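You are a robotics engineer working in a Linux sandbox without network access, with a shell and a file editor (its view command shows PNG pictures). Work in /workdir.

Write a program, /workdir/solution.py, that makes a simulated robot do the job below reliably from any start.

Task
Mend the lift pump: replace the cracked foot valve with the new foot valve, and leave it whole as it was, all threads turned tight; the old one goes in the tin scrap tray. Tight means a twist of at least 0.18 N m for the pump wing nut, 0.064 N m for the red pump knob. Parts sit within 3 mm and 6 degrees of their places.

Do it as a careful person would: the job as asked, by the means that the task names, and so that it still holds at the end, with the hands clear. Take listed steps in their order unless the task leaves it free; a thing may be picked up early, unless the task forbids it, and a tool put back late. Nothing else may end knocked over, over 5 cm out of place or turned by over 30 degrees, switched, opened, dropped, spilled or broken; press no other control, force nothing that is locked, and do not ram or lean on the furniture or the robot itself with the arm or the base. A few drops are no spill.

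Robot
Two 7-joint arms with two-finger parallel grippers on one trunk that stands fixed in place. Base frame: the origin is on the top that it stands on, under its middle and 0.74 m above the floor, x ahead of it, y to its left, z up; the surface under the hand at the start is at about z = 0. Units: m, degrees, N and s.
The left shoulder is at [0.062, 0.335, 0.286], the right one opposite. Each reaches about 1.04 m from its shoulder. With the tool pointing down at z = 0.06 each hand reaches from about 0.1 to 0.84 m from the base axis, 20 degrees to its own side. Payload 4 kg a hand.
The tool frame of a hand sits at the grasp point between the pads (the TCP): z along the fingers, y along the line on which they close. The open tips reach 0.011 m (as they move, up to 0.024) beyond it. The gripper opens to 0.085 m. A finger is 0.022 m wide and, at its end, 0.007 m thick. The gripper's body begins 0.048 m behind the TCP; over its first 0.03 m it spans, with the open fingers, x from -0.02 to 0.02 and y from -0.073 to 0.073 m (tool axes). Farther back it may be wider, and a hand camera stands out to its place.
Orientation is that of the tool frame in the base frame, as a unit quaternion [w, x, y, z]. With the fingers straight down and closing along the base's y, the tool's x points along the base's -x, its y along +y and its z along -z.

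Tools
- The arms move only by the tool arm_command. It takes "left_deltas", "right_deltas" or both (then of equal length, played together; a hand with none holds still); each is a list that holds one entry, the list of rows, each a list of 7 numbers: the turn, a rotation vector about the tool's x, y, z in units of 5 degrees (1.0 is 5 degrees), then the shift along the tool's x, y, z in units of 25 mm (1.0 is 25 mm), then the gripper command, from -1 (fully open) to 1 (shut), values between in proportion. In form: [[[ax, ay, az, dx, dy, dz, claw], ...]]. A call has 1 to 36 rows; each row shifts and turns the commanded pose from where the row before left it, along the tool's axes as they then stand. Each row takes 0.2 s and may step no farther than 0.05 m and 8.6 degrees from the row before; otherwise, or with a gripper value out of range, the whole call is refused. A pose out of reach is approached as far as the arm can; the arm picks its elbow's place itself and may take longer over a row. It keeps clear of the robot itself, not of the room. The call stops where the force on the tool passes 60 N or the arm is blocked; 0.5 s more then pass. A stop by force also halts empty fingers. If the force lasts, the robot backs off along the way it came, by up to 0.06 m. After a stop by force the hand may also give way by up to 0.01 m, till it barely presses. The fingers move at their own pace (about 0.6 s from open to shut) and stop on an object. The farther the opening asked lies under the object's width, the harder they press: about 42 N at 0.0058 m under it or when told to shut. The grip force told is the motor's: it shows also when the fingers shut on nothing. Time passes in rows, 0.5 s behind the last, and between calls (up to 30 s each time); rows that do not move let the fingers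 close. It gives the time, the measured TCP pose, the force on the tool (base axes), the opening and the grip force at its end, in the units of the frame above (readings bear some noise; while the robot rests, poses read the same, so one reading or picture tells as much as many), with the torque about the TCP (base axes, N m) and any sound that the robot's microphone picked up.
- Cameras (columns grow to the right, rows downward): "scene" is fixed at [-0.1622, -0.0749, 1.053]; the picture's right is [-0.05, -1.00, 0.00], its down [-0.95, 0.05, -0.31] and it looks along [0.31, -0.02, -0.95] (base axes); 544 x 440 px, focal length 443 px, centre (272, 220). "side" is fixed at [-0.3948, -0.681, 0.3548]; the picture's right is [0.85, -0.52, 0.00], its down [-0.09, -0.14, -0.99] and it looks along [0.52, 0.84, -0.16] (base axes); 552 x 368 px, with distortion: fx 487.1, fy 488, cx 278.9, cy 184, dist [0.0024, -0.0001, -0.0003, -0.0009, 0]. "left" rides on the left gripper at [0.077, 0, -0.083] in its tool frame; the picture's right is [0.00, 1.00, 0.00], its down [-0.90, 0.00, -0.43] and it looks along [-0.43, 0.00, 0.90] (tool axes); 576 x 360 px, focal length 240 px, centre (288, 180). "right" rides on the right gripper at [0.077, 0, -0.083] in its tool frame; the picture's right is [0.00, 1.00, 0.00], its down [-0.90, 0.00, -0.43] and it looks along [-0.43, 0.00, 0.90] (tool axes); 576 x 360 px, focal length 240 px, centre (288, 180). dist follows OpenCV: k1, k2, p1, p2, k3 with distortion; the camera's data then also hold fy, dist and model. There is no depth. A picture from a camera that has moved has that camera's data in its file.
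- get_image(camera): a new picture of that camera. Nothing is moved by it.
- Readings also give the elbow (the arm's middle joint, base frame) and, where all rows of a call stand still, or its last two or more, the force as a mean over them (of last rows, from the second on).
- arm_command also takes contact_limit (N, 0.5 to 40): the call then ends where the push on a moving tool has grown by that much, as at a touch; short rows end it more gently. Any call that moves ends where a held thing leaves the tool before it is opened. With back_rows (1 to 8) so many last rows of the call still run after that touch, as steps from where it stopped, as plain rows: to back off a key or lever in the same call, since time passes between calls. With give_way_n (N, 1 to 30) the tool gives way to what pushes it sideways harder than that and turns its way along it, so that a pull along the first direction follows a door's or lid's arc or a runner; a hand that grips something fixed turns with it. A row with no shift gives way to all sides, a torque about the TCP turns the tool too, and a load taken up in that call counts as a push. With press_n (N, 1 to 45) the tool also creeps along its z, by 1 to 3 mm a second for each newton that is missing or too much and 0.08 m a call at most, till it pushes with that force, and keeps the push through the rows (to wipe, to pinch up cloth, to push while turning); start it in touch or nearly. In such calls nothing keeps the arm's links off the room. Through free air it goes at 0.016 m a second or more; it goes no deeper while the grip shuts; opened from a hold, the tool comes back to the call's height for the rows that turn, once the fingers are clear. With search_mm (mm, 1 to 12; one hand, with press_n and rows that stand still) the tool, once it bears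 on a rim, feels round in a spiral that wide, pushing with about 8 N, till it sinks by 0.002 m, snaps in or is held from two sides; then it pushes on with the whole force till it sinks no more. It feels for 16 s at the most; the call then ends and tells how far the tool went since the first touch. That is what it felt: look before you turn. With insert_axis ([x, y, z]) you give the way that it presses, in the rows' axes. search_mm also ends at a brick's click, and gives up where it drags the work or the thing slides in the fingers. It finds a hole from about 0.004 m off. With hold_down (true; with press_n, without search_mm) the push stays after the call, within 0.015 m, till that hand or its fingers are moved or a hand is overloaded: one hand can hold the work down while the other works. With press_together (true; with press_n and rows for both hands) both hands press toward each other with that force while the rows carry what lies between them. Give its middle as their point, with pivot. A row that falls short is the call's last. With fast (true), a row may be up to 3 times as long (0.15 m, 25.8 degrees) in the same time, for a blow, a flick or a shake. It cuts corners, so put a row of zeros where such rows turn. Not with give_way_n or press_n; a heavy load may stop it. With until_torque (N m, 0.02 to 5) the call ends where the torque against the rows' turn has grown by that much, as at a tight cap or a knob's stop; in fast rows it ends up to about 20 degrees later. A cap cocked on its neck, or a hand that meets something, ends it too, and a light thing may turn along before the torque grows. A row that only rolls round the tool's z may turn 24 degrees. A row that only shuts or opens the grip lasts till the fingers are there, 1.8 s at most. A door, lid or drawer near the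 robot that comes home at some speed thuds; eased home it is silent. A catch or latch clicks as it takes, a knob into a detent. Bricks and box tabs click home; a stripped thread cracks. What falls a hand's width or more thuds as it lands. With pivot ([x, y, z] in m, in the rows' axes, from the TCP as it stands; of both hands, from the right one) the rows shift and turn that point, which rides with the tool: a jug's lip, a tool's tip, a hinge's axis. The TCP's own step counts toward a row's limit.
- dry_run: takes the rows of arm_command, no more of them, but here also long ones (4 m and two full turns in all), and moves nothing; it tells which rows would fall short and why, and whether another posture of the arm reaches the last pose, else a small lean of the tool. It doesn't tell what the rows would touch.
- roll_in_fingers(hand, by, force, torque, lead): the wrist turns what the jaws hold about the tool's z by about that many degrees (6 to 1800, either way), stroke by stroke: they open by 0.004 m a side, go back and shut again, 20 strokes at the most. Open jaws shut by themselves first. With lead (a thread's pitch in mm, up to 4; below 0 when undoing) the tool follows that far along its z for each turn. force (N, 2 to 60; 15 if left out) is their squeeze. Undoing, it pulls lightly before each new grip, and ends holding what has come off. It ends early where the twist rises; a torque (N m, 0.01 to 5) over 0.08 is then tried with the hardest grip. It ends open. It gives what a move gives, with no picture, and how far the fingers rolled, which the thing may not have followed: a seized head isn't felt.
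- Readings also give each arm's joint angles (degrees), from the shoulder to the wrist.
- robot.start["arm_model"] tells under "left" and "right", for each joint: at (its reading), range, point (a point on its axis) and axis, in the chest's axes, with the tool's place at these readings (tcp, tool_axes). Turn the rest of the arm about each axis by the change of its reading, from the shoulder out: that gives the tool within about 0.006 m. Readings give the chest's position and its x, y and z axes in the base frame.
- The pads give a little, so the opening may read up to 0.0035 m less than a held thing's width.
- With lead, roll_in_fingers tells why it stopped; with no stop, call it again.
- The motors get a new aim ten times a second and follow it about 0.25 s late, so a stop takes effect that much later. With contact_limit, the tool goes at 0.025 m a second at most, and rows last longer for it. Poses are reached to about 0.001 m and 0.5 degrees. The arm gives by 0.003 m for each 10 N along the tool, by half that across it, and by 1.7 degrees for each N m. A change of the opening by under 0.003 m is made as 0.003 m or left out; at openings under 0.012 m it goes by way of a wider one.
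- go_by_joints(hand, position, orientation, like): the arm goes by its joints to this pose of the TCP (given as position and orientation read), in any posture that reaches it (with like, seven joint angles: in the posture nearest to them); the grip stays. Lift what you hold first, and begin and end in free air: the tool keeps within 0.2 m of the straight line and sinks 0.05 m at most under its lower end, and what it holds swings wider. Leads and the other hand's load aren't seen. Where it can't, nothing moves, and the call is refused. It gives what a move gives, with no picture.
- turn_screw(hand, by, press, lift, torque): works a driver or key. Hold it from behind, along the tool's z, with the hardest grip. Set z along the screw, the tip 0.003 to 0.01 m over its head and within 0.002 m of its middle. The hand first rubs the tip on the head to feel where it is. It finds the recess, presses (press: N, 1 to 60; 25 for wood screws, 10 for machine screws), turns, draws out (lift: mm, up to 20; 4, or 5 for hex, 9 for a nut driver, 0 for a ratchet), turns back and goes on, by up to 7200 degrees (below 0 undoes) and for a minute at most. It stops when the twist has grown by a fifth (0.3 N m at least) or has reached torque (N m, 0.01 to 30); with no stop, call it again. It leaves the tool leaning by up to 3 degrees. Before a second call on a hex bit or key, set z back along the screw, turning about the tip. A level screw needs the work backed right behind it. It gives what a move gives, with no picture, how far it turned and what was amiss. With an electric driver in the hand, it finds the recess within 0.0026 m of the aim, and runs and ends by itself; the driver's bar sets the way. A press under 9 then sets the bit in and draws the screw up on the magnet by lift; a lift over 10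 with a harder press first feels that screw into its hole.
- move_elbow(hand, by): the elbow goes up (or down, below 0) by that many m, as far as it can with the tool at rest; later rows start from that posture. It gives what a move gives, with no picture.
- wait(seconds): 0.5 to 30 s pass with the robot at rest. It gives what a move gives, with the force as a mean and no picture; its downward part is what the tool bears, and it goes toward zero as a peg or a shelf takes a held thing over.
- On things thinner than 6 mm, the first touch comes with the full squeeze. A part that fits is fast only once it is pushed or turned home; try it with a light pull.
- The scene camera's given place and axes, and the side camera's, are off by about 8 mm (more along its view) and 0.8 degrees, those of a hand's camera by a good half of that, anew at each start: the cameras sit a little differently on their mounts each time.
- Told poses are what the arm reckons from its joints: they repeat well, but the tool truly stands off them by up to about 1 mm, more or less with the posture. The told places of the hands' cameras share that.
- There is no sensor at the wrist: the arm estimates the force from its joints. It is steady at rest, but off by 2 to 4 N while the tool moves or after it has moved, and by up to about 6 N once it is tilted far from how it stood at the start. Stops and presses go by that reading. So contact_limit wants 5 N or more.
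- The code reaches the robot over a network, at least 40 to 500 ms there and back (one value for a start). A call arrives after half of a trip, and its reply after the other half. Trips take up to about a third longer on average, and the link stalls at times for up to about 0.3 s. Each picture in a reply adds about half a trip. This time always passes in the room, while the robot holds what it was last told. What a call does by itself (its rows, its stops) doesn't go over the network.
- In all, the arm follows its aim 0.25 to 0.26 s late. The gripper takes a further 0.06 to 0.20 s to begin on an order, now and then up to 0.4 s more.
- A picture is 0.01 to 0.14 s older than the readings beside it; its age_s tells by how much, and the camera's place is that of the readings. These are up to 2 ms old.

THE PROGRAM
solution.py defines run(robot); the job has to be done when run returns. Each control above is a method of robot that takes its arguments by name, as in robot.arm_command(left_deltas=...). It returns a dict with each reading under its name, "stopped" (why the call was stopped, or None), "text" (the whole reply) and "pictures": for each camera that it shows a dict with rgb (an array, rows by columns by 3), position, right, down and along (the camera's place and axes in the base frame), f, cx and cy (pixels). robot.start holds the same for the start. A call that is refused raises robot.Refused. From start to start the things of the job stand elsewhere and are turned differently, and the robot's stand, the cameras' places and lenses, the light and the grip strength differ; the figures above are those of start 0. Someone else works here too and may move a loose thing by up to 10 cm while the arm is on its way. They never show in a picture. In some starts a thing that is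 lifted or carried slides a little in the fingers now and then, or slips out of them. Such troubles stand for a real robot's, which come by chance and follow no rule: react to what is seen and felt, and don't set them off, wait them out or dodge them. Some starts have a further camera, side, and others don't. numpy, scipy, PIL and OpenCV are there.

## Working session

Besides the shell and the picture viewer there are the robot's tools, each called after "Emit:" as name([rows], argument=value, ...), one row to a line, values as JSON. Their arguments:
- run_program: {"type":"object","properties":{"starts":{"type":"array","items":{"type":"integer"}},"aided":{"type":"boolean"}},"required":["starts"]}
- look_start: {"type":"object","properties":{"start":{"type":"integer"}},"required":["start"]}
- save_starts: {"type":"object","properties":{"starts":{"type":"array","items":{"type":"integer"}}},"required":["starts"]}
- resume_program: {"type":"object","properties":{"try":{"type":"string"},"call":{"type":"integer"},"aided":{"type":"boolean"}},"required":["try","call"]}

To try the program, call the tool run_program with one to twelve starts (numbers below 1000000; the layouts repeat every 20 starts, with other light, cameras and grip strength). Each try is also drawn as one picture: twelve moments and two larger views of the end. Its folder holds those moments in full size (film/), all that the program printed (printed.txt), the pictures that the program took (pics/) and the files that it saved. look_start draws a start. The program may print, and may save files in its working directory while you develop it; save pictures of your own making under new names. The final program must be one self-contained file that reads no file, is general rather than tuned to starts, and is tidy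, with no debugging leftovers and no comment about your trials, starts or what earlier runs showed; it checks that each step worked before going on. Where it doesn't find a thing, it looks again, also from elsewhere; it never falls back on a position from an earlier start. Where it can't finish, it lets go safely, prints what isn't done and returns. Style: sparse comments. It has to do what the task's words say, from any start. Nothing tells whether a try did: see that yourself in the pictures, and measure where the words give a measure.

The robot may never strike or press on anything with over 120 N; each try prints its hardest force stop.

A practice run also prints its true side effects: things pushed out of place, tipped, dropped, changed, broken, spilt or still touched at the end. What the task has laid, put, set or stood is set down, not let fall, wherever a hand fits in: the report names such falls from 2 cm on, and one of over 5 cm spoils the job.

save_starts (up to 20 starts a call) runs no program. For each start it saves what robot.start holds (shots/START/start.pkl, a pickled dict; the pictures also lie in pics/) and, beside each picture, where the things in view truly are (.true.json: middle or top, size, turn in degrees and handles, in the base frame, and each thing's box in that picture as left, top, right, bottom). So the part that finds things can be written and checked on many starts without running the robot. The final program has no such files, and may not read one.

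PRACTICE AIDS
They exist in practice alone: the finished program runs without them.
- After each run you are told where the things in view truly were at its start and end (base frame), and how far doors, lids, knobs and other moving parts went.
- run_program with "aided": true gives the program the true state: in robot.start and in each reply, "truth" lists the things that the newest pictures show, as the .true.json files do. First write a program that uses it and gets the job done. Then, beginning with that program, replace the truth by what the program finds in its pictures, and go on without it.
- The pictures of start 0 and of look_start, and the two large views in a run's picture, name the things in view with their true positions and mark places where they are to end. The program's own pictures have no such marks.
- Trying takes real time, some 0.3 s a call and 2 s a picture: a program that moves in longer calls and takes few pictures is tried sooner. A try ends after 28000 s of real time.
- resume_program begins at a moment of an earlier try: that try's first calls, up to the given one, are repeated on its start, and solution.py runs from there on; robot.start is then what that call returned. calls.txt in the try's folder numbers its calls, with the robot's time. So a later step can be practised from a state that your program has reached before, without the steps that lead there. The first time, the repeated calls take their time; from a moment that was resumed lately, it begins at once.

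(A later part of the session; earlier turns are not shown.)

```bash
cd /workdir; ls; wc -l src/*; cat src/a_base.py src/b_parts.py
```

```text
base.py
build.py
col.py
dbg.py
dims.pkl
dims.py
dv.py
e1.py
e2.py
e3.py
ed.py
ev.py
ev2.py
geo.py
hook_topple.py
lay.py
lay2.py
lg.sh
lib0.py
mock.py
mockdev.py
mont.py
old
pics
runs
sh.py
shotlib.py
shots
solution.py
src
start0
summ.py
t1.py
t10.py
t11.py
t12.py
t2.py
t3.py
t4.py
t5.py
t6.py
t7.py
t8.py
t9.py
v
vis.py
  207 src/a_base.py
  236 src/b_parts.py
  244 src/c_eyes.py
  122 src/d_room.py
  605 src/e_job.py
  170 src/z_dev.py
 1584 total
"""Mends the lift pump: strips it, swaps the foot valve, and builds it up again with its wing nuts tight."""
import copy
import re
from itertools import chain, product

import cv2
import numpy as np
from scipy.spatial.transform import Rotation

UP = np.array([0.0, 0.0, 1.0])
DOWN = np.diag([-1.0, 1.0, -1.0])
OPEN, TIP = 0.085, 0.024
UPPER, FORE, WRIST = 0.4208, 0.3143, 0.3095
NEAR, FAR = 0.25, 0.718
SHORT = 'the arm falls short'


class Failed(Exception):
    """A step that cannot be done."""


class Retry(Failed):
    """A step that went wrong and can be begun again."""


def turn(vector):
    return Rotation.from_rotvec(np.radians(vector)).as_matrix()


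def turn_of(R):
    return np.degrees(Rotation.from_matrix(R).as_rotvec())


def spun(yaw):
    return turn(UP * yaw)


def upright(yaw, lean=0.0):
    return spun(yaw) @ DOWN @ turn([0, lean, 0])


def heading(deg):
    return np.array([np.cos(np.radians(deg)), np.sin(np.radians(deg)), 0.0])


def bearing(v):
    return float(np.degrees(np.arctan2(v[1], v[0])))


def wrap(deg, span=360.0):
    return (deg + span / 2) % span - span / 2


def at(p, z):
    return np.array([p[0], p[1], z])


def apart(a, b):
    return float(np.hypot(a[0] - b[0], a[1] - b[1]))


def angle_of(cosine):
    return float(np.degrees(np.arccos(np.clip(cosine, -1, 1))))


def tilt(R):
    return angle_of(R[2, 2])


def yaw_lean(R):
    """Splits an orientation into a turn about the vertical and a following lean."""
    axis = np.cross(UP, R[:, 2])
    lean = axis / max(np.linalg.norm(axis), 1e-9) * tilt(R)
    return bearing((turn(-lean) @ R)[:, 0]), lean


def nearest_on(a, b, p):
    return a + (b - a) * np.clip((p - a) @ (b - a) / max((b - a) @ (b - a), 1e-12), 0, 1)


class Arm:
    """One arm. `aim` is the commanded pose, from which rows are reckoned; `p` and `R` are the measured one."""

    def __init__(self, robot, side):
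        self.robot, self.side = robot, side
        self.sign = 1 if side == 'right' else -1
        self.shoulder = np.array([0.062, -0.335 * self.sign, 0.286])
        self.width, self.load, self.folded, self.calibrated = OPEN, None, False, False
        self.note(robot.start)
        self.aim, self.aim_R, self.free_moves, self.rows_done = self.p, self.R, 0, 0

    def note(self, reply):
        w, x, y, z = reply[self.side + '_orientation']
        self.p, self.R = np.array(reply[self.side + '_position'], float), Rotation.from_quat([x, y, z, w]).as_matrix()
        self.force, self.gap, self.joints, self.elbow = (reply[self.side + key] for key in ('_wrist_force', '_finger_gap', '_joint angles', '_elbow'))
        if self.load:
            self.load.pose = self.load.pose_in(self.p, self.R)
        return reply['stopped']

    @property
    def yaw(self):
        return yaw_lean(self.R @ DOWN)[0]

    def roll(self, p, R):
        """The last joint's angle at this pose, with the elbow straight up."""
        return wrap(180 + self.sign * (yaw_lean(R @ DOWN)[0] - bearing(p - self.shoulder)))

    def posture(self, p, R):
        """The joint angles for this pose with the elbow straight up."""
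        wrist = p - WRIST * R[:, 2] - self.shoulder
        far, out = np.linalg.norm(wrist), heading(bearing(wrist))
        upper = angle_of(wrist[2] / far) - angle_of((UPPER**2 + far**2 - FORE**2) / (2 * UPPER * far))
        elbow = 180 - angle_of((UPPER**2 + FORE**2 - far**2) / (2 * UPPER * FORE))
        axis = np.cross(UP, out)
        forearm = turn(axis * (upper + elbow)) @ UP
        bend = np.copysign(angle_of(forearm @ R[:, 2]), np.cross(forearm, R[:, 2]) @ axis)
        return [self.sign * bearing(out), upper, 0, elbow, 0, bend, self.roll(p, R)]

    def within_reach(self, p, R):
        """The nearest place at this height, on the line from the shoulder, that the arm gets to."""
        wrist = p - WRIST * R[:, 2] - self.shoulder
        level = np.hypot(*wrist[:2])
        return p + heading(bearing(wrist)) * (np.clip(level, NEAR, np.sqrt(max(FAR**2 - wrist[2]**2, NEAR**2))) - level)

    def reaches(self, p, R):
        return apart(self.within_reach(p, R), p) < 1e-6 and abs(self.posture(p, R)[5]) < 113 and abs(self.roll(p, R)) < 160

    def rows(self, stops, step):
        """Rows through the stops (place, orientation, opening), each with the pose that it aims at."""
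        p, R, out = self.aim, self.aim_R, []
        for goal, goal_R, width in stops:
            p0, R0, spin = p, R, turn_of(R.T @ goal_R)
            n = max(1, int(np.ceil(max(np.linalg.norm(goal - p) / step, np.linalg.norm(spin) / 8.3) - 0.01)))
            for k in range(1, n + 1):
                shift = np.round(R.T @ (p0 + (goal - p0) * k / n - p), 4)
                twist = np.round(turn_of(R.T @ R0 @ turn(spin * k / n)), 1)
                p, R = p + R @ shift, R @ turn(twist)
                out.append(([*map(float, twist / 5), *map(float, shift / 0.025), float(1 - 2 * width / OPEN)], p, R, width))
        return out

    def follow(self, stops, step=0.045, rehearse=False, **options):
        """Moves through the stops; returns why the move was cut short, or None."""
        rows = self.rows(stops, step)
        for first in range(0, len(rows), 36):
            part = rows[first:first + 36]
            deltas = {self.side + '_deltas': [[row[0] for row in part]]}
            if rehearse and self.side + ' hand would fall short' in self.robot.dry_run(**deltas):
                return SHORT
            why = self.note(self.robot.arm_command(**deltas, **options))
            last = re.search(r'row (\d+)', why or '')
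            n = min(int(last.group(1)), len(part)) if last else len(part)
            line = [self.aim] + [row[1] for row in part]
            _, self.aim, self.aim_R, self.width = part[n - 1]
            self.rows_done = first + n
            if why and "on the row's line" in why:
                near = [nearest_on(line[i - 1], line[i], self.p) for i in range(max(1, n - 3), n + 1)]
                self.aim, self.free_moves = min(near, key=lambda q: np.linalg.norm(q - self.p)), 0
            elif why or 'press_n' in options:
                self.aim, self.aim_R, self.free_moves = self.p, self.R, 0
            elif np.linalg.norm(self.p - self.aim) > 0.012:
                self.aim, self.aim_R, self.free_moves, why = self.p, self.R, 0, SHORT
            self.mind_load(why)
            if why:
                return why
        return None

    def mind_load(self, why):
        if self.load and (self.gap < 0.002 or 'left the tool' in (why or '')):
            part, self.load = self.load, None
            part.held, part.seen = None, False
            raise Retry('the %s slipped out' % part.name)

    def go(self, p=None, R=None, width=None, **options):
        return self.follow([(self.aim if p is None else p, self.aim_R if R is None else R,
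                             self.width if width is None else width)], **options)

    def settle(self):
        """In free air: draws the reckoned aim toward the measured pose, and keeps the elbow up."""
        self.free_moves += 1
        gain = max(1 / self.free_moves, 0.2)
        self.aim, self.aim_R = self.aim + gain * (self.p - self.aim), turn(gain * turn_of(self.R @ self.aim_R.T)) @ self.aim_R
        sag = self.shoulder[2] + UPPER * np.cos(np.radians(self.posture(self.p, self.R)[1])) - self.elbow[2]
        if sag > 0.04:
            self.mind_load(self.note(self.robot.move_elbow(hand=self.side, by=float(sag))))

    def swing(self, p, R):
        x, y, z, w = map(float, Rotation.from_matrix(R).as_quat())
        why = self.note(self.robot.go_by_joints(hand=self.side, position=[*map(float, p)], orientation=[w, x, y, z],
                                                like=[*map(float, self.posture(p, R))]))
        self.aim, self.aim_R, self.free_moves = (self.p, self.R, 0) if why else (p, R, 4)
        self.mind_load(why)
        if why:
            raise Retry('the arm was stopped: ' + why)

    # The arm folds and unfolds straight ahead of its shoulder, so that the elbow never swings out sideways.
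    @property
    def ready(self):
        return at(self.shoulder + [0.33, 0, 0], 0.40), upright(180)

    def fold(self):
        R = upright(180, 65)
        self.swing(at(self.shoulder + [0.14, 0, 0], 0.74) + WRIST * R[:, 2], R)
        self.folded = True

    def unfold(self):
        self.swing(*self.ready)
        self.folded = False


# Sizes of the pump; its frame has x along the studs and the spout towards -y.
STUD, STUD_TOP, SEAT_Z, COVER_Z, PISTON_Z = 0.056, 0.150, 0.030, 0.142, 0.052
PITCH, THREAD = 0.001, 6 * 360
TRAY_FLOOR = 0.004
GREEN, RED, BRASS, BLACK, PLAIN = range(5)


def box(length, width, low, high, x=0.0, y=0.0):
    return np.array([(x + a * length / 2, y + b * width / 2, z) for a in (-1, 1) for b in (-1, 1) for z in (low, high)])


def turned(*rings, x=0.0, y=0.0):
    return np.array([radius * heading(a) + (x, y, z) for radius, z in rings for a in range(0, 360, 18)])


def tube(radius, *ends):
    ring = turned((radius, 0))[::2]
    return np.vstack([ring[:, order] + end for end in ends for order in ([0, 1, 2], [0, 2, 1], [2, 0, 1])])


def centre_of(points):
    return (points.min(0) + points.max(0)) / 2


class Thing:
    """Convex, coloured shapes in a frame whose origin is the middle of the thing's foot. The first one marks it."""
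    rests, turns, held = [(0, 0)], 12, None

    def __init__(self, name, shapes):
        self.name, self.shapes = name, shapes
        self.p, self.R, self.seen = np.zeros(3), np.eye(3), False

    @property
    def pose(self):
        return self.p, self.R

    @pose.setter
    def pose(self, pose):
        self.p, self.R = pose

    @property
    def yaw(self):
        return yaw_lean(self.R)[0]

    @property
    def points(self):
        return np.vstack([points for points, _ in self.shapes])

    @property
    def lowest(self):
        return self.p[2] + (self.points @ self.R[2]).min()

    def placed(self, pose=None):
        p, R = pose or self.pose
        return [(p + points @ R.T, colour) for points, colour in self.shapes]

    def bulk(self):
        return [points for points, _ in self.placed()]

    def posed(self, p, R):
        twin = copy.copy(self)
        twin.pose = p, R
        return twin

    def ways(self):
        """Copies of the thing in each of the ways that it can rest."""
        return [self.posed(self.p, turn([lying, 0, 0]) @ spun(rolled)) for lying, rolled in self.rests]


class Stand(Thing):
    def __init__(self):
        studs = [(turned((radius, low), (radius, high), x=x), PLAIN) for x in (STUD, -STUD)
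                 for radius, low, high in ((0.006, SEAT_Z, 0.132), (0.003, 0.132, STUD_TOP))]
        super().__init__('pump', [(box(0.143, 0.071, 0.018, SEAT_Z), GREEN), (box(0.197, 0.118, 0, 0.015), RED), *studs])


class Tray(Thing):
    def __init__(self):
        super().__init__('scrap tray', [])

    def bulk(self):
        walls = [box(0.1, 0.003, 0, 0.024, y=y) for y in (0.044, -0.044)] + [box(0.003, 0.09, 0, 0.024, x=x) for x in (0.049, -0.049)]
        return [self.p + points @ self.R.T for points in walls + [box(0.1, 0.09, 0, TRAY_FLOOR)]]


class Leaflet(Thing):
    """The leaning sheet, known by the places of its coloured drawings."""
    turns = 24

    def __init__(self):
        drawings = [(63, 139, -136, -102, GREEN), (49, 59, -148, -90, RED), (143, 153, -148, -90, RED), (59, 143, -99, -90, RED),
                    (59, 143, -148, -140, RED), (144, 162, -41, -24, RED), (49, 153, -164, -163, PLAIN)]
        super().__init__('leaflet', [(self.patch(*edges), colour) for *edges, colour in drawings])

    @staticmethod
    def patch(left, right, low, high):
        return np.array([(u, 0.589 * v, 132.5 + 0.808 * v) for u in (left, right) for v in (low, high)]) / 1000

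    def bulk(self):
        strips = [self.patch(-210, 210, v, v + 41) for v in range(-164, 164, 41)]
        return [self.p + np.vstack([points, points * (1, 1, 0)]) @ self.R.T for points in strips]


LEANS = (0, 4, -4, 10, -10, 18, -18, 26, -26, 34, -34)
STEEPEST = 65


class Part(Thing):
    """A loose part whose place on the pump is `home`.

    Standing, it is gripped across `width` with the fingertips at the height `tips`; lying, at its `waist`, or at its foot to get it out of a corner.
    `grips` are the tool's headings on it, with a cost each. `play` tells by how many degrees it is seen to tilt and to turn in the fingers.
    """

    def __init__(self, name, shapes, home):
        super().__init__(name, shapes)
        self.home = np.array(home, float)

    @property
    def stands(self):
        return tilt(self.R) < 8

    @property
    def tall(self):
        return self.tips > 0.05

    @property
    def hover(self):
        """How far above its grip the fingers are clear of it."""
        return max(self.points[:, 2].max() - self.tips + 0.025, 0.05)

    def handy(self, yaw):
        """Whether a tool with this heading has one of the grips in which the part can be fitted."""
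        return not self.grips[min(self.grips, key=lambda grip: abs(wrap(yaw - self.yaw - grip)))]

    def at_home(self, stand):
        return self.posed(stand.p + stand.R @ self.home, stand.R)

    def stuck(self, stand):
        self.seen = False

    def pose_in(self, p, R):
        offset, rotation = self.held
        return p + R @ offset, R @ rotation

    def tool_for(self, p, R):
        """The tool pose that brings the held part to this pose."""
        offset, rotation = self.held
        return p - R @ rotation.T @ offset, R @ rotation.T

    def lean_needed(self, R):
        """The tool's lean that stands the part up if it is gripped with this orientation."""
        x, _, z = R.T @ self.R[:, 2]
        return (np.degrees(np.arctan2(x, -z)) + 150) % 360 - 150

    def grasps(self):
        """Tool poses that grip the part as it stands or lies, each with a cost."""
        if self.stands:
            tools = [(upright(self.yaw + yaw, lean), abs(np.sin(np.radians(lean))), cost) for yaw, cost in self.grips.items() for lean in LEANS]
            return [(self.p + UP * (self.tips + 0.009 * slant) - TIP * R[:, 2], R, cost) for R, slant, cost in tools]
        axis, floor, found = self.R[:, 2], self.lowest, []
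        foot = self.points[:, 2].max() - self.waist
        places = [(foot, 0)] if tilt(self.R) > 140 else [(self.waist, 0), (foot, 40)] if self.tall else [(self.waist, 0)]
        for (along, cost), yaw, lean in product(places, (0, 10, -10, 180, 170, -170), (0, 12, -12, 25, -25, 36, -36)):
            R = upright(bearing(axis) + 180 + yaw, lean)
            tips = self.p + axis * along + R[:, 2] * self.width / 4
            tips[2] = max(tips[2], floor + 0.0015 + 0.011 * abs(np.sin(np.radians(lean))))
            left = 0 if cost else max(self.lean_needed(R) - STEEPEST, -25 - self.lean_needed(R), 0)
            found.append((tips - TIP * R[:, 2], R, cost + left / 2 + max(left - 25, 0) + abs(wrap(yaw, 180)) / 2))
        return found


class Nut(Part):
    tips, waist, width, play = 0.003, 0.0145, 0.0147, (0, 8)
    grips = {0: 0, 180: 0, 20: 5, -20: 5, 160: 5, -160: 5}
    rests = [(0, 0), (90, 0), (117, 0)]

    def __init__(self, name, x):
        outline = (7.5, 3.2), (17, 8.6), (19, 16), (17.8, 21.5), (10.3, 21.5), (7.5, 10.7)
        wing = np.array([(r, y, z) for r, z in outline for y in (-1.6, 1.6)]) / 1000
        super().__init__(name, [(turned((0.0076, 0), (0.0076, 0.011)), BRASS), (wing, BRASS), (wing * (-1, 1, 1), BRASS)], (x, 0, COVER_Z))
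        self.undone = 0.0  # degrees up its thread; None when it is off

    @property
    def opening(self):
        return 0.034 if self.stands else 0.056

    def stuck(self, stand):
        self.seen = apart(self.p, self.at_home(stand).p) < 0.004
        self.undone = THREAD - 70 if self.seen else None


class Valve(Part):
    tips, waist, width, opening, play = 0.008, 0.0175, 0.018, 0.045, (0, 0)
    grips = dict.fromkeys(range(0, 360, 15), 0)
    rests = [(0, 0), (112, 0), (180, 0)]

    def __init__(self, name, colour):
        super().__init__(name, [(turned((0.0157, 0), (0.0157, 0.0045)), colour), (turned((0.009, 0.0045), (0.009, 0.022)), colour)], (0, 0, SEAT_Z))


class Barrel(Part):
    tips, waist, width, opening, play = 0.069, 0.08, 0.049, 0.075, (4, 1)
    grips = {35: 0, 145: 0, -35: 8, -145: 8, 0: 8, 180: 8}
    rests = [(0, 0), (90, 72), (90, -72), (90, 180), (180, 0)]

    def __init__(self):
        bend = (0, -0.0485, 0.058)
        super().__init__('barrel', [(turned((0.024, 0), (0.025, 0.09)), BRASS), (tube(0.0072, (0, -0.025, 0.058), bend), BRASS),
                                    (tube(0.0072, bend, (0, -0.056, 0.043)), BRASS)], (0, 0, SEAT_Z))


class Plunger(Part):
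    """The plunger with its knob, and the cover that slides on its rod."""
    tips, waist, width, opening, play = 0.132, 0.146, 0.038, 0.065, (4, 3)
    grips = {90: 0, 270: 0, 45: 4, 135: 4, 225: 4, 315: 4}
    HANGING, FITTED = 0.049, COVER_Z - PISTON_Z

    def __init__(self):
        super().__init__('plunger', [], (0, 0, PISTON_Z))
        self.slide(self.HANGING)

    def slide(self, top, slant=0):
        cover, boss = (points @ turn([0, slant, 0]).T + UP * top for points in (box(0.136, 0.052, -0.01, 0), turned((0.0125, 0), (0.0125, 0.01))))
        self.shapes = [(cover, GREEN), (boss, BRASS), (turned((0.0195, 0), (0.0195, 0.039)), PLAIN), (turned((0.005, top + 0.01), (0.005, 0.127)), PLAIN),
                       (turned((0.012, 0.127), (0.019, 0.14), (0.019, 0.151), (0.013, 0.158)), RED)]
        return self

    def at_home(self, stand):
        return super().at_home(stand).slide(self.FITTED)

    def ways(self):
        lying = [self.posed(self.p, turn([90, 0, 0])).slide(top) for top in np.linspace(self.HANGING, 0.117, 7)]
        return [self.posed(self.p, np.eye(3)).slide(self.HANGING)] + lying
```

```bash
cd /workdir; cat src/c_eyes.py
```

```text
HEAD = box(0.062, 0.1, 0.86, 0.93, x=-0.14)
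HAND = np.vstack([box(0.04, 0.12, 0, TIP), box(0.14, 0.16, -0.2, -0.05, x=0.04)])


def ramp(x, low, high):
    return np.clip((x - low) / (high - low), 0, 1)


def fingers(gap):
    """The gripper's outline in the tool frame."""
    tip = TIP - 0.013 * (gap / OPEN) ** 2.5
    shapes = [box(0.05, 0.15, -0.075, -0.055)]
    for s in (1, -1):
        shapes += [box(0.022, 0.008, tip - 0.038, tip, y=s * (gap / 2 + 0.004)),
                   np.vstack([box(0.016, 0.004, tip - 0.004, tip - 0.004, y=s * (gap / 2 + 0.008)), box(0.016, 0.016, tip - 0.045, tip - 0.03, y=s * (gap / 2 + 0.009))]),
                   np.vstack([box(0.039, 0.024, tip - 0.05, tip - 0.036, y=s * (gap / 2 + 0.01)), box(0.039, 0.06, -0.06, -0.06, y=s * 0.04)])]
    return shapes


class View:
    """A picture, split into how green, red, brassy and black each pixel is beside the table.

    Glare may be brass or not; small glints next to brass are taken for brass.
    """

    def __init__(self, picture, mount, cover):
        rgb = picture['rgb']
        lens = np.array([[picture['f'], 0, picture['cx']], [0, picture.get('fy', picture['f']), picture['cy']], [0, 0, 1]], float)
        if picture.get('dist') is not None:
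            rgb = cv2.undistort(rgb, lens, np.array(picture['dist'], float))
        self.focal, self.middle, self.size = lens.diagonal()[:2], lens[:2, 2], np.array(rgb.shape[1::-1])
        self.told = np.array(picture['position'], float), np.array([picture[k] for k in ('right', 'down', 'along')], float).T
        self.mount, self.cover = mount, cover
        rgb = cv2.GaussianBlur(rgb.astype(np.float32), (0, 0), 0.6)
        log, faded = np.log(rgb + 12), 1 + 0.6 * ramp(rgb[..., 1], 150, 230)
        red, yellow, self.light = (log[..., 0] - log[..., 1]) * faded, (log[..., 1] - log[..., 2]) * faded, log[..., 1]
        table = (rgb[..., 1] > 70) & (rgb.max(2) < 245) & (np.abs(red - 0.07) < 0.17) & (np.abs(yellow - 0.24) < 0.24)
        if table.any():
            red, yellow, self.light = (c - np.median(c[table]) for c in (red, yellow, self.light))
        strong, brassy = np.hypot(red, yellow), ramp(np.degrees(np.arctan2(yellow, red)), 28, 42)
        green = ramp(-red, 0.16, 0.36)
        self.colours = np.dstack([green, ramp(red, 0.12, 0.4) * (1 - brassy), ramp(strong, 0.1, 0.4) * ramp(yellow, 0.08, 0.25) * brassy * (1 - green),
                                  ramp(np.clip(-1.5 * yellow, 0, 0.3) - self.light, 0.8, 1.15) * (1 - ramp(strong, 0.35, 0.5))]).astype(np.float32)
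        white = np.clip(cv2.erode(rgb[..., 1], np.ones((3, 3))).max(), 190, 245)
        glare, brass = cv2.dilate(ramp(rgb[..., 1], white - 25, white - 8), np.ones((3, 3))), self.colours[..., BRASS]
        glint = ramp(cv2.morphologyEx(rgb[..., 1], cv2.MORPH_TOPHAT, np.ones((35, 35))), 15, 30) * cv2.dilate(ramp(brass, 0.5, 0.9), np.ones((25, 25)))
        brass[:] = np.maximum(brass, glare * glint)
        self.glare = (glare * (1 - brass)).astype(np.float32)

    def frame(self, mount=None):
        mount = self.mount if mount is None else mount
        eye, axes = self.told
        return eye + axes @ mount[:3], axes @ turn(mount[3:])

    def project(self, points, frame=None):
        eye, axes = frame or self.frame()
        q = (points - eye) @ axes
        return self.middle + self.focal * q[..., :2] / np.maximum(q[..., 2:], 0.005)

    def ground(self, pixel, z):
        eye, axes = self.frame()
        ray = axes @ np.append((pixel - self.middle) / self.focal, 1)
        return eye + ray * (z - eye[2]) / min(ray[2], -0.05)


class Window:
    """A piece of a view in which shapes are drawn and compared with the picture."""
    FINE = 3
    INK = [tuple(255 * row) for row in np.eye(5)[:, :4]]

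    def __init__(self, view, points, margin, pixels, others, hidden):
        px = view.project(points)
        margin = 4 + margin * np.ptp(px, axis=0).max()
        self.view, self.low = view, np.clip(np.floor(px.min(0) - margin), 0, view.size - 4).astype(int)
        self.high = np.clip(np.ceil(px.max(0) + margin), self.low + 4, view.size).astype(int)
        span = self.high - self.low
        self.size = np.maximum(np.round(span * min(1, pixels / span.max())), 2).astype(int)
        self.scale = self.size / span
        self.seen, glare = (cv2.resize(layer[self.low[1]:self.high[1], self.low[0]:self.high[0]], tuple(self.size), interpolation=cv2.INTER_AREA)
                            for layer in (view.colours, view.glare))
        self.others = []
        covered = self.draw([(points, GREEN) for points in view.cover + hidden])[..., GREEN]
        self.weight = np.dstack([1 - cv2.dilate(covered, np.ones((3, 3)))] * 4)
        self.weight[..., BRASS] *= 1 - glare
        self.others = [shape for shape in others if self.shows(shape[0])]

    def shows(self, points):
        px = self.view.project(points)
        return (px.max(0) > self.low).all() and (px.min(0) < self.high).all()

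    def draw(self, shapes, mount=None):
        frame = self.view.frame(mount)
        canvas = np.zeros((*self.size[::-1] * self.FINE, 4), np.uint8)
        for points, colour in sorted(self.others + shapes, key=lambda shape: shape[0][:, 2].max()):
            px = (self.view.project(points, frame) - self.low) * self.scale * self.FINE - 0.5
            cv2.fillConvexPoly(canvas, cv2.convexHull(np.round(np.clip(px, -3e4, 3e4) * 8).astype(np.int32)), self.INK[colour], cv2.LINE_8, 3)
        return cv2.resize(canvas, tuple(self.size), interpolation=cv2.INTER_AREA).astype(np.float32) / 255

    @staticmethod
    def channels(shapes):
        """The shapes' own colours, and the one that they show by hiding it: brass mirrors the green, black does not."""
        own = sorted({colour for _, colour in shapes} - {PLAIN})
        return own, [GREEN] * (BLACK in own)

    def miss(self, shapes, mount=None):
        return ((self.draw(shapes, mount) - self.seen) * self.weight)[..., sum(self.channels(shapes), [])]

    def match(self, shapes):
        """How much of the unexplained colour here the shapes explain: 1 at best, below 0 if they are not there."""
        bare, drawn, (own, hidden) = self.draw([]), self.draw(shapes), self.channels(shapes)
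        before, after, change = ((((a - b) * self.weight) ** 2).sum((0, 1)) for a, b in ((bare, self.seen), (drawn, self.seen), (drawn, bare)))
        area = max(cv2.contourArea(cv2.convexHull((self.view.project(points) * self.scale).astype(np.float32))) for points, colour in shapes if colour != PLAIN)
        return float((before - after)[own + hidden].sum() / (max(before[own].sum(), change[own].sum() / 2, area / 4, 1) + change[hidden].sum()))


# Ways in which a fit may move a thing: each row is a likely shift and turn.
LEVEL = np.diag([0.01, 0.01, 0, 0, 0, 20])
FREE = np.diag([0.01, 0.01, 0.01, 15, 15, 20])
MOUNT = np.array([0.005, 0.005, 0.012, 0.6, 0.6, 0.6])


class Eyes:
    def __init__(self, robot, room, arms):
        self.robot, self.room, self.arms = robot, room, arms
        self.mounts = {camera: np.zeros(6) for camera in ('scene', 'left', 'right')}

    def look(self, arm=None):
        camera = arm.side if arm else 'scene'
        cover = [arm.p + points @ arm.R.T for points in fingers(arm.gap)] if arm else [HEAD] + [a.p + HAND @ a.R.T for a in self.arms]
        return View(self.robot.get_image(camera=camera)['pictures'][camera], self.mounts[camera], cover)

    def window(self, view, thing, points, margin, pixels):
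        others = [other for other in self.room.known() if not thing or other.name != thing.name]
        hidden = [points for other in others if isinstance(other, Leaflet) for points in other.bulk()]
        return Window(view, points, margin, pixels, [shape for other in others for shape in other.placed()], hidden)

    def whole(self, view, thing=None):
        eye, axes = view.frame()
        return self.window(view, thing, eye + np.array([(-2, -2, 1), (2, 2, 1)]) @ axes.T, 0, 1000)

    def match(self, thing, views):
        points = thing.p + thing.points @ thing.R.T
        return float(np.mean([self.window(view, thing, points, 0.12, 120).match(thing.placed()) for view in views]))

    def best(self, things, views):
        """The best match among these guesses, and that guess. In doubt, a thing stands."""
        return max([(self.match(thing, views) - 0.05 * (tilt(thing.R) > 20), k, thing) for k, thing in enumerate(things)], default=(0, 0, None))[::2]

    def fit(self, thing, views, moves=LEVEL, pivot=None, calibrate=False, stages=(36, 80, 200)):
        """A copy of the thing, moved until its drawing covers what is seen. Calibrating also corrects the camera's mount."""
        moves, mount = moves[np.abs(moves).any(1)], views[0].mount
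        pivot = thing.p + thing.R @ centre_of(thing.points) if pivot is None else pivot
        radius = np.linalg.norm(thing.p + thing.points @ thing.R.T - pivot, axis=1).max()
        distance, n = np.linalg.norm(pivot - views[0].told[0]), len(moves)
        sizes = np.linalg.norm(moves[:, :3], axis=1) + np.radians(np.linalg.norm(moves[:, 3:], axis=1)) * radius
        x = np.zeros(n)
        if calibrate:
            x, sizes = np.append(x, mount / MOUNT), np.concatenate([sizes, MOUNT[:3], np.radians(MOUNT[3:]) * distance])

        def moved(x):
            shift, spin = x[:n] @ moves[:, :3], turn(x[:n] @ moves[:, 3:])
            return pivot + shift + spin @ (thing.p - pivot), spin @ thing.R

        def misses(x):
            shapes = thing.placed(moved(x))
            return np.concatenate([cv2.GaussianBlur(w.miss(shapes, x[n:] * MOUNT if calibrate else None), (0, 0), 1.2).ravel() for w in windows])

        for pixels in stages:
            p, R = moved(x)
            windows = [self.window(view, thing, p + thing.points @ R.T, 0.05 + 8 / pixels, pixels) for view in views]
            prior = windows[0].scale.min()
            steps = 0.7 * distance / (views[0].focal[0] * prior) / sizes
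            for _ in range(6):
                J = np.array([(misses(x + d) - misses(x - d)) / (2 * d.sum()) for d in np.diag(steps)], float)
                dx = np.linalg.solve(J @ J.T + prior * np.eye(len(x)), -J @ misses(x) - prior * x)
                before, x = x, min([x + dx * k for k in (0, 0.5, 1, 2)], key=lambda t: (misses(t) ** 2).sum() + prior * t @ t)
                if calibrate:
                    mount[:] = x[n:] * MOUNT
                if np.abs((x - before) / steps).max() < 0.2:
                    break
        return thing.posed(*moved(x))

    def blobs(self, view, thing, allowed):
        """The middles of the patches in the thing's colour that nothing known explains."""
        (points, colour), (eye, axes), whole = thing.shapes[0], view.frame(), self.whole(view, thing)
        spare = whole.seen[..., colour] * whole.weight[..., 0] * (1 - cv2.dilate(whole.draw([])[..., colour], np.ones((5, 5))))
        mask = cv2.morphologyEx((spare > 0.4).astype(np.uint8), cv2.MORPH_CLOSE, np.ones((3, 3)))
        _, _, stats, middles = cv2.connectedComponentsWithStats(mask)
        found = []
        for area, pixel in zip(stats[1:, cv2.CC_STAT_AREA], middles[1:] + 0.5):
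            spot = view.ground(pixel, centre_of(points)[2])
            share = area / np.prod(np.sort(np.ptp(points, axis=0))[1:] * view.focal / ((spot - eye) @ axes[:, 2]))
            if 0.1 < share < 8 and self.room.holds(spot) and allowed(spot):
                found.append((abs(np.log(share)), len(found), pixel))
        return [pixel for _, _, pixel in sorted(found)[:6]]

    def search(self, thing, views, allowed=lambda spot: True):
        """The best match for the thing, standing or lying anywhere in the first view, and a copy of it in that pose."""
        view, guesses = views[0], []
        for pixel in self.blobs(view, thing, allowed):
            for way in thing.ways():
                mark = centre_of(way.shapes[0][0])
                height, reach = (way.R @ mark)[2] - (way.points @ way.R[2]).min(), np.linalg.norm(way.points - mark, axis=1).max()
                for floor in self.room.floors(lambda z: view.ground(pixel, z + height)):
                    spot = view.ground(pixel, floor + height)
                    windows = [self.window(v, thing, spot + tube(reach, (0, 0, 0)), 0, 5 * thing.turns) for v in views]
                    turns = [spun(yaw) @ way.R for yaw in np.arange(thing.turns) * 360 / thing.turns]
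                    ranked = [(sum(w.match(way.placed((spot - R @ mark, R))) for w in windows), len(guesses), k, way.posed(spot - R @ mark, R))
                              for k, R in enumerate(turns)]
                    guesses += sorted(ranked)[-2:]
        return self.best([self.fit(guess[-1], views, 2 * LEVEL, stages=(36, 80)) for guess in sorted(guesses)[-7:]], views)

    def tray(self, view, near, reach):
        """The best match for the tray's four dark walls within reach of a place, and its pose."""
        cell = 0.003
        n = int((reach + 0.08) / cell)
        grid = np.dstack([*np.mgrid[-n:n + 1, -n:n + 1] * cell, np.full((2 * n + 1,) * 2, 0.012)])
        whole = self.whole(view)
        clear = whole.weight[..., 0] * (1 - view.colours[..., :BLACK].max(2))
        light, best = np.dstack([view.light * clear, clear]), (0, None)

        def cells(length):
            return int(round(length / cell))

        for yaw in range(0, 180, 10):
            spots = at(near, 0) + grid @ spun(yaw).T
            flat = cv2.remap(light, (view.project(spots) - 0.5).astype(np.float32), None, cv2.INTER_LINEAR)
            sides = []
            for axis, half in ((0, 0.0465), (1, 0.0415)):
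                total, share = cv2.blur(flat, (cells(0.08) | 1, 1)[::1 - 2 * axis]).transpose(2, 0, 1)
                line = np.where(share > 0.4, total / np.maximum(share, 0.01), np.nan)
                near_by = [np.roll(line, cells(d), axis) for d in (-0.003, 0, 0.003)]
                wall = (np.min(near_by, 0) + np.mean(near_by, 0)) / 2
                for s in (1, -1):
                    outside, dark, inside = (np.roll(layer, s * cells(d), axis) for layer, d in ((line, half + 0.022), (wall, half), (line, half - 0.018)))
                    sides.append(np.nan_to_num(np.minimum(outside - dark, 2 * (inside - dark) + 0.15)))
            sides = np.sort(np.minimum(sides, 1), 0)
            score = (sides[0] + 2 * sides[1] + sides[2] / 2) / 3.5 * (np.hypot(grid[..., 0], grid[..., 1]) < reach) * self.room.holds(spots)
            k = np.unravel_index(np.argmax(score), score.shape)
            if score[k] > best[0]:
                best = float(score[k]), (at(spots[k], 0), spun(yaw))
        return best
```

```bash
cd /workdir; cat src/d_room.py; cat src/z_dev.py; cat build.py
```

```text
FAN = np.array([heading(a) for a in range(0, 360, 15)])
BODY = [turned((0.05, 0), (0.05, 0.07)), box(0.18, 0.06, 0, 0.12, x=-0.02), box(0.14, 0.04, 0, 1.0, x=-0.07),
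        *[turned((0.065, 0), (0.065, 0.75), x=0.06, y=y) for y in (0.33, -0.33)]]


def hand_balls(width):
    balls = [(0, 0, -0.11, 0.04), (0, 0, -0.17, 0.048), (0, 0, -0.24, 0.048), (0, 0, -0.31, 0.055), (0.05, 0, -0.1, 0.022), (0.085, 0, -0.09, 0.025)]
    for s in (1, -1):
        balls += [(0, s * (width / 2 + 0.004), 0.013, 0.011), (0, s * (width / 2 + 0.008), -0.008, 0.013),
                  (0, s * (width / 3 + 0.026), -0.035, 0.02), (0, s * 0.05, -0.065, 0.022), (0.07, s * 0.025, -0.18, 0.03)]
    return np.array(balls)


class Blocks:
    """Shapes as upright prisms, each given by its top and by how far it extends in the fan's directions."""

    def __init__(self, shapes):
        self.extent = np.array([(points @ FAN.T).max(0) for points in shapes])
        self.top = np.array([points[:, 2].max() for points in shapes])

    def beside(self, points):
        return ((points @ FAN.T)[:, None] - self.extent).max(2)

    def gaps(self, p, R, widths, load=None):
        """Level and upright gaps between each piece of the hand or its load and each block, and the lowest point."""
        balls = np.vstack([hand_balls(width) for width in widths])
        centres, carried = p + balls[:, :3] @ R.T, load.posed(*load.pose_in(p, R)).bulk() if load else []
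        near = np.vstack([centres @ FAN.T - balls[:, 3:]] + [(points @ FAN.T).min(0) for points in carried])
        bottoms = np.append(centres[:, 2] - balls[:, 3], [points[:, 2].min() for points in carried])
        return (near[:, None] - self.extent).max(2), bottoms[:, None] - self.top, bottoms.min()

    def clearance(self, p, R, width):
        level, above, _ = self.gaps(p, R, [width])
        return np.maximum(level, above).min()

    def rise(self, p, R, widths, load=None):
        """How far the tool has to rise from this pose to pass safely over what is under it."""
        level, above, lowest = self.gaps(p, R, widths, load)
        return max(0, 0.02 - above[(level < 0.015) & (self.top < 0.5)].min(initial=1), 0.03 - lowest)


class Room:
    def __init__(self, stand, things):
        self.stand, self.things = stand, [stand, *things]

    def known(self, without=()):
        return [thing for thing in self.things if thing.seen and thing not in without]

    def blocks(self, without=()):
        return Blocks(BODY + [points for thing in self.known(without) if not thing.held for points in thing.bulk()])

    def holds(self, points, margin=0.0):
        """Whether the points lie on the work table, which is narrowest on the side of the spout."""
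        if not self.stand.seen:
            return np.hypot(points[..., 0], points[..., 1]) < 0.9
        q = (points - self.stand.p) @ self.stand.R
        off_body = Blocks(BODY).beside(points.reshape(-1, 3)).min(1).reshape(q.shape[:-1]) > 0
        return (q[..., 1] > margin - 0.35) & (np.abs(q[..., :2]).max(-1) < 0.58 - margin) & off_body

    def surface(self, spot):
        """The height of the table, plate or tray floor at this place."""
        blocks = self.blocks([thing for thing in self.things if isinstance(thing, Part)])
        return blocks.top[(blocks.beside(spot[None])[0] < -0.005) & (blocks.top <= SEAT_Z)].max(initial=0)

    def floors(self, spot_at):
        """The heights that a thing may rest on, given where it would be at each height."""
        blocks = self.blocks()
        tops = [top for k, top in enumerate(blocks.top) if k >= len(BODY) and blocks.beside(spot_at(top)[None])[0, k] < 0]
        return [z for z in (0.0, *sorted(tops)[-2:]) if z > self.surface(spot_at(z)) - 0.001]

    def route(self, arm, goal, goal_R, width):
        """Stops round the shoulder from the arm's aim to the goal, no higher than what is on the way demands."""
        ends = []
        for p, R in ((arm.aim, arm.aim_R), (goal, goal_R)):
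            az = bearing(p - arm.shoulder)
            ends.append(np.array([apart(p, arm.shoulder), az, az + arm.sign * (arm.roll(p, R) - 180), p[2], *yaw_lean(R @ DOWN)[1]]))
        a, b = ends
        swept = np.hypot(b[0] - a[0], np.radians(b[1] - a[1]) * max(a[0], b[0]))
        n = max(1, int(np.ceil(max(swept / 0.035, np.hypot(b[2] - a[2], np.linalg.norm(b[4:] - a[4:])) / 7.8))))
        blocks, widths, poses, need = self.blocks(), [arm.gap] if arm.load else np.linspace(arm.gap, width, 3), [], []
        for t in np.linspace(0, 1, n + 1):
            r, az, yaw, z, *lean = a + (b - a) * t
            R = turn(lean) @ upright(yaw)
            p = at(arm.shoulder + r * heading(az), z)
            poses.append((p, R))
            need.append(z + blocks.rise(arm.within_reach(p, R), R, widths, arm.load))
        heights = np.minimum(np.maximum.accumulate(need), np.maximum.accumulate(need[::-1])[::-1])
        padded = np.pad(heights, 1, mode='edge')
        heights = np.maximum(heights, np.maximum(padded[:-2], padded[2:]) - 0.015)
        stops = [(arm.within_reach(at(p, z), R), R, width) for (p, R), z in zip(poses, heights)]
        if heights[0] > a[3] + 0.01:
            stops.insert(0, stops[0])
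        if heights[-1] > b[3] + 0.002:
            stops += [stops[-1], (arm.within_reach(goal, goal_R), goal_R, width)]
        return stops

    def free_spot(self, part, arms):
        """The place nearest the pump where the part can stand with room for these arms' hands around it."""
        grid = np.dstack([*np.mgrid[-0.42:0.421:0.015, -0.42:0.421:0.015], np.zeros((57, 57))]).reshape(-1, 3) + self.stand.p
        grid, blocks = grid[self.holds(grid, 0.13)], self.blocks([part])
        room = np.select([np.arange(len(blocks.top)) < len(BODY), blocks.top > 0.06], [0.14, 0.08], 0.06) + 0.04 * part.tall
        cost = np.linalg.norm(grid - self.stand.p, axis=1) + 10 * np.maximum(room - blocks.beside(grid), 0).max(1) + 10 * np.maximum(0.05 - grid[:, 0], 0)
        for arm in arms:
            cost += 20 * np.maximum(np.abs(np.hypot(*(grid - arm.shoulder)[:, :2].T) - 0.455) - 0.155, 0)
        return grid[np.argmin(cost)]

    def far_spot(self, arm, lean):
        """A place and a tool pose, pointing away from the shoulder, for setting a part down with the hand almost level."""
        blocks, ranked = self.blocks(), []
        for az in range(-20, 91, 5):
            R = upright(180 + arm.sign * az, lean)
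            for r in np.arange(0.3, 0.6, 0.02) + WRIST * np.sin(np.radians(lean)):
                spot = at(arm.shoulder + r * heading(arm.sign * az), 0)
                tool = spot + UP * arm.load.waist
                if self.holds(spot, 0.1) and arm.reaches(tool, R) and arm.reaches(tool + 0.2 * UP, R):
                    free = min(blocks.clearance(tool, R, arm.load.opening), blocks.beside(spot[None]).min() - (0.09 if arm.load.tall else 0.05))
                    ranked.append((r - 10 * min(free, 0.03), len(ranked), free, spot, R))
        if not ranked or min(ranked)[2] < 0:
            raise Failed('there is no room to stand the %s up' % arm.load.name)
        return min(ranked)[3:]


import base64, pickle, time, traceback
SNAP = None
HOOK = None
LOG = open('log.txt', 'w')


class Spy:
    def __init__(s, robot):
        s.r, s.n, s.t, s.truth, s.shots, s.job, s.snaps, s.tag = robot, 0, 0, None, [], None, {}, ''
        s.start, s.Refused, s.last = robot.start, robot.Refused, {}

    def __getattr__(s, name):
        def f(**k):
            try:
                r = getattr(s.r, name)(**k)
            except s.Refused as e:
                s.n += 1
                log('REFUSED', name, str(e)[:300])
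                raise
            s.n += 1
            s.t, s.reply = r.get('time_s', s.t), r if 'right_position' in r else getattr(s, 'reply', None)
            if name == 'get_image':
                s.truth, pic = r.get('truth'), dict(r['pictures'][k['camera']])
                pic['png'] = cv2.imencode('.png', pic.pop('rgb')[..., ::-1])[1]
                arm = next((a for a in s.job.arms if a.side == k['camera']), None)
                for o in s.truth or []:
                    if 'centre' in o and 'nut' not in o['name']:
                        old = s.last.get(o['name'])
                        if old and apart(old['centre'], o['centre']) > 0.006 and abs(old['centre'][2] - o['centre'][2]) < 0.03 and max(old['foot_top_z'][0], o['foot_top_z'][0]) < 0.002:
                            log('MOVED?', o['name'], old['centre'], old['yaw'], old['tilt'], o['centre'], o['yaw'], o['tilt'])
                        s.last[o['name']] = o
                s.shots.append(dict(n=s.n, tag=s.tag, side=k['camera'], pic=pic, truth=s.truth, state=state(s.job), t=s.t,
                                    p=arm and arm.p, R=arm and arm.R, gap=arm and arm.gap))
            elif r.get('stopped'):
                log('   stop:', r['stopped'][:150])
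            if name == 'dry_run' and any('short' in key for key in r):
                log('   dry:', r['text'][:300].replace('\n', ' '))
            heard = re.search(r'(?i)(sound|heard|microphone)[^\n]*', r.get('text', '')) if name != 'get_image' else None
            if heard:
                log('   sound:', heard.group(0)[:100])
            return r
        return f


def log(*a):
    print(SPY.n, '%.0fs' % SPY.t, *a, file=LOG, flush=True)


def state(job):
    keep = lambda o, skip: {k: v for k, v in o.__dict__.items() if k not in skip}
    return pickle.dumps(dict(things=[keep(t, ()) for t in job.room.things], arms=[dict(keep(a, ('robot', 'load')), load=a.load and a.load.name) for a in job.arms],
                             mounts=job.eyes.mounts, worker=job.worker and job.worker.side, active=job.active and job.active.side))


def restore(job, blob):
    S = pickle.loads(blob)
    for t, d in zip(job.room.things, S['things']):
        t.__dict__.update(d)
    for a, d in zip(job.arms, S['arms']):
        a.__dict__.update(d, load=next((t for t in job.room.things if t.name == d['load']), None))
    by = {a.side: a for a in job.arms}
    job.eyes.mounts.update(S['mounts'])
    job.worker, job.active = by.get(S['worker']), by.get(S['active'])


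def off(thing):
    key = {'pump': 'pump cover', 'scrap tray': 'tin scrap tray', 'cracked valve': 'cracked', 'new valve': 'new foot', 'barrel': 'barrel',
           'plunger': 'pump plunger', 'leaflet': 'leaflet'}.get(thing.name, 'wing nut')
    me = '%s %s y%.0f t%.0f' % (thing.name, np.round(thing.p * 1000, 1), thing.yaw, tilt(thing.R))
    c = [o for o in SPY.truth or [] if key in o['name'] and 'centre' in o]
    if not c:
        return me
    o = min(c, key=lambda o: np.linalg.norm(o['centre'] - thing.p))
    mid = thing.p + thing.R @ {'barrel': (0, -0.0195, 0.045), 'plunger': (0, 0, 0.067), 'wing nut': (0, 0, 0.011), 'cracked': (0, 0, 0.011), 'new foot': (0, 0, 0.011),
                               'pump plunger': (0, 0, 0.067), 'pump cover': (0, 0, 0.142), 'tin scrap tray': (0, 0, 0.012), 'leaflet': (0, 0, 0.133)}[key]
    yaw = next((q['yaw'] for q in SPY.truth if 'cover' in q['name']), o['yaw']) if thing.name == 'plunger' else o['yaw']
    return me + ' ERR %s dy%.1f (true y%.0f t%.0f)' % (np.round((mid - o['centre']) * 1000, 1), wrap(thing.yaw - yaw, 180), yaw, o['tilt'])


def traced(cls, name):
    inner = getattr(cls, name)

    def outer(self, *a, **k):
        part = next((x for x in a if isinstance(x, Thing)), None) or next((x.load for x in a if isinstance(x, Arm)), None)
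        SPY.tag, t0 = name + ' ' + (part.name if part else ''), time.process_time()
        try:
            r = inner(self, *a, **k)
        except Exception as e:
            log(name, 'RAISED', type(e).__name__, e)
            raise
        arm = self.active
        log(name, '->', round(float(r), 4) if isinstance(r, (bool, float, np.bool_)) else '', off(part) if part else '',
            '| %s g%.1f F%s' % (arm.side[0], arm.gap * 1000, np.round(arm.force).astype(int)) if arm else '', 'cpu%.1f' % (time.process_time() - t0))
        if name == 'survey':
            for t in (self.stand, self.tray, self.leaflet, self.new, *self.nuts):
                log('  ', off(t), t.seen)
            log('   mounts', {k: np.round(m * [1e3, 1e3, 1e3, 1, 1, 1], 1).tolist() for k, m in self.eyes.mounts.items()})
        if HOOK:
            HOOK(self, name, part)
        return r
    outer.__name__ = name
    setattr(cls, name, outer)


for name in ('survey', 'hunt', 'study', 'examine', 'grip', 'check_grip', 'lower', 'release', 'stand_up', 'recover', 'find_tray', 'pull', 'insert',
             'cover_is_down', 'press_cover', 'start_thread', 'fasten', 'finger'):
    traced(Job, name)
_best, _tray, _attempt = Eyes.best, Eyes.tray, Job.attempt


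def best(self, things, views):
    r = _best(self, things, views)
    if r[1]:
        log('     match %.2f of %d %s' % (r[0], len(things), r[1].name))
    return r


def tray(self, *a):
    r = _tray(self, *a)
    log('     tray %.2f' % r[0], r[1] and np.round(r[1][0] * 1000))
    return r


def attempt(self, step, *args):
    SPY.k += 1
    if SNAP and SPY.k < SNAP[0]:
        return
    log('== step', SPY.k, step.__name__, *[a.name for a in args])
    SPY.snaps[SPY.k] = SPY.n, state(self)
    return _attempt(self, step, *args)


Eyes.best, Eyes.tray, Job.attempt = best, tray, attempt
SHOOT = False


def felt(self, nut, past, push, by):
    arm, stud = self.worker, self.home(nut)
    F, T = np.array(arm.force), np.array(SPY.reply[arm.side + '_ft_torque'])
    tips, yaw = (arm.p + TIP * arm.R[:, 2] - stud) @ self.stand.R * 1000, ''
    if SHOOT and (push > 3 or past < 30):
        SPY.tag = 'felt'
        self.eyes.look(arm)
        o = [o for o in SPY.truth if 'wing nut' in o['name'] and apart(o['centre'], stud) < 0.01]
        yaw = o and 'true %.0f bel %.0f' % (wrap(o[0]['yaw'] - self.stand.yaw, 180), wrap(nut.yaw + by - self.stand.yaw, 180))
    log('   felt %.0f push %.1f F%s Tz %.2f twist %.2f tips %s' % (past, push, np.round(F @ self.stand.R, 1), T[2], (T + np.cross(arm.p - stud, F))[2], np.round(tips, 1)), yaw)


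Job.felt = felt


def run(robot):
    global SPY
    SPY = Spy(robot)
    SPY.k = -1
    if SNAP:
        SPY.n, SPY.start = SNAP[1], SNAP[3]
    SPY.job = job = Job(SPY)
    if SNAP:
        restore(job, base64.b64decode(SNAP[2]))
    try:
        job.run()
    except Exception:
        log(traceback.format_exc())
        print(traceback.format_exc()[-600:])
    finally:
        pickle.dump(SPY.shots, open('shots.pkl', 'wb'))
        pickle.dump(SPY.snaps, open('snaps.pkl', 'wb'))
"""build.py [final | dev [hookfile] | resume RUN STEP [hookfile]]"""
import sys, pickle, base64
a=sys.argv[1:] or ['final']
src=''.join(open('src/%s.py'%n).read() for n in('a_base','b_parts','c_eyes','d_room','e_job'))
if a[0]!='final':
    src+=open('src/z_dev.py').read()
    rest=a[1:]
    if a[0]=='resume':
        k=int(a[2]); n,blob=pickle.load(open('runs/%s/snaps.pkl'%a[1],'rb'))[k]; rest=a[3:]
        st={s+key:v for s in('left','right') for key,v in(('_orientation',[1,0,0,0]),('_position',[0,0,0]),('_wrist_force',[0,0,0]),('_finger_gap',0),('_joint angles',[0]*7),('_elbow',[0,0,0]))}; st['stopped']=None
        src+='\nSNAP = %r\n'%((k,n,base64.b64encode(blob),st),); print('resume at call',n)
    for f in rest: src+='\n'+open(f).read()
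open('solution.py','w').write(src); compile(src,'solution.py','exec')
```

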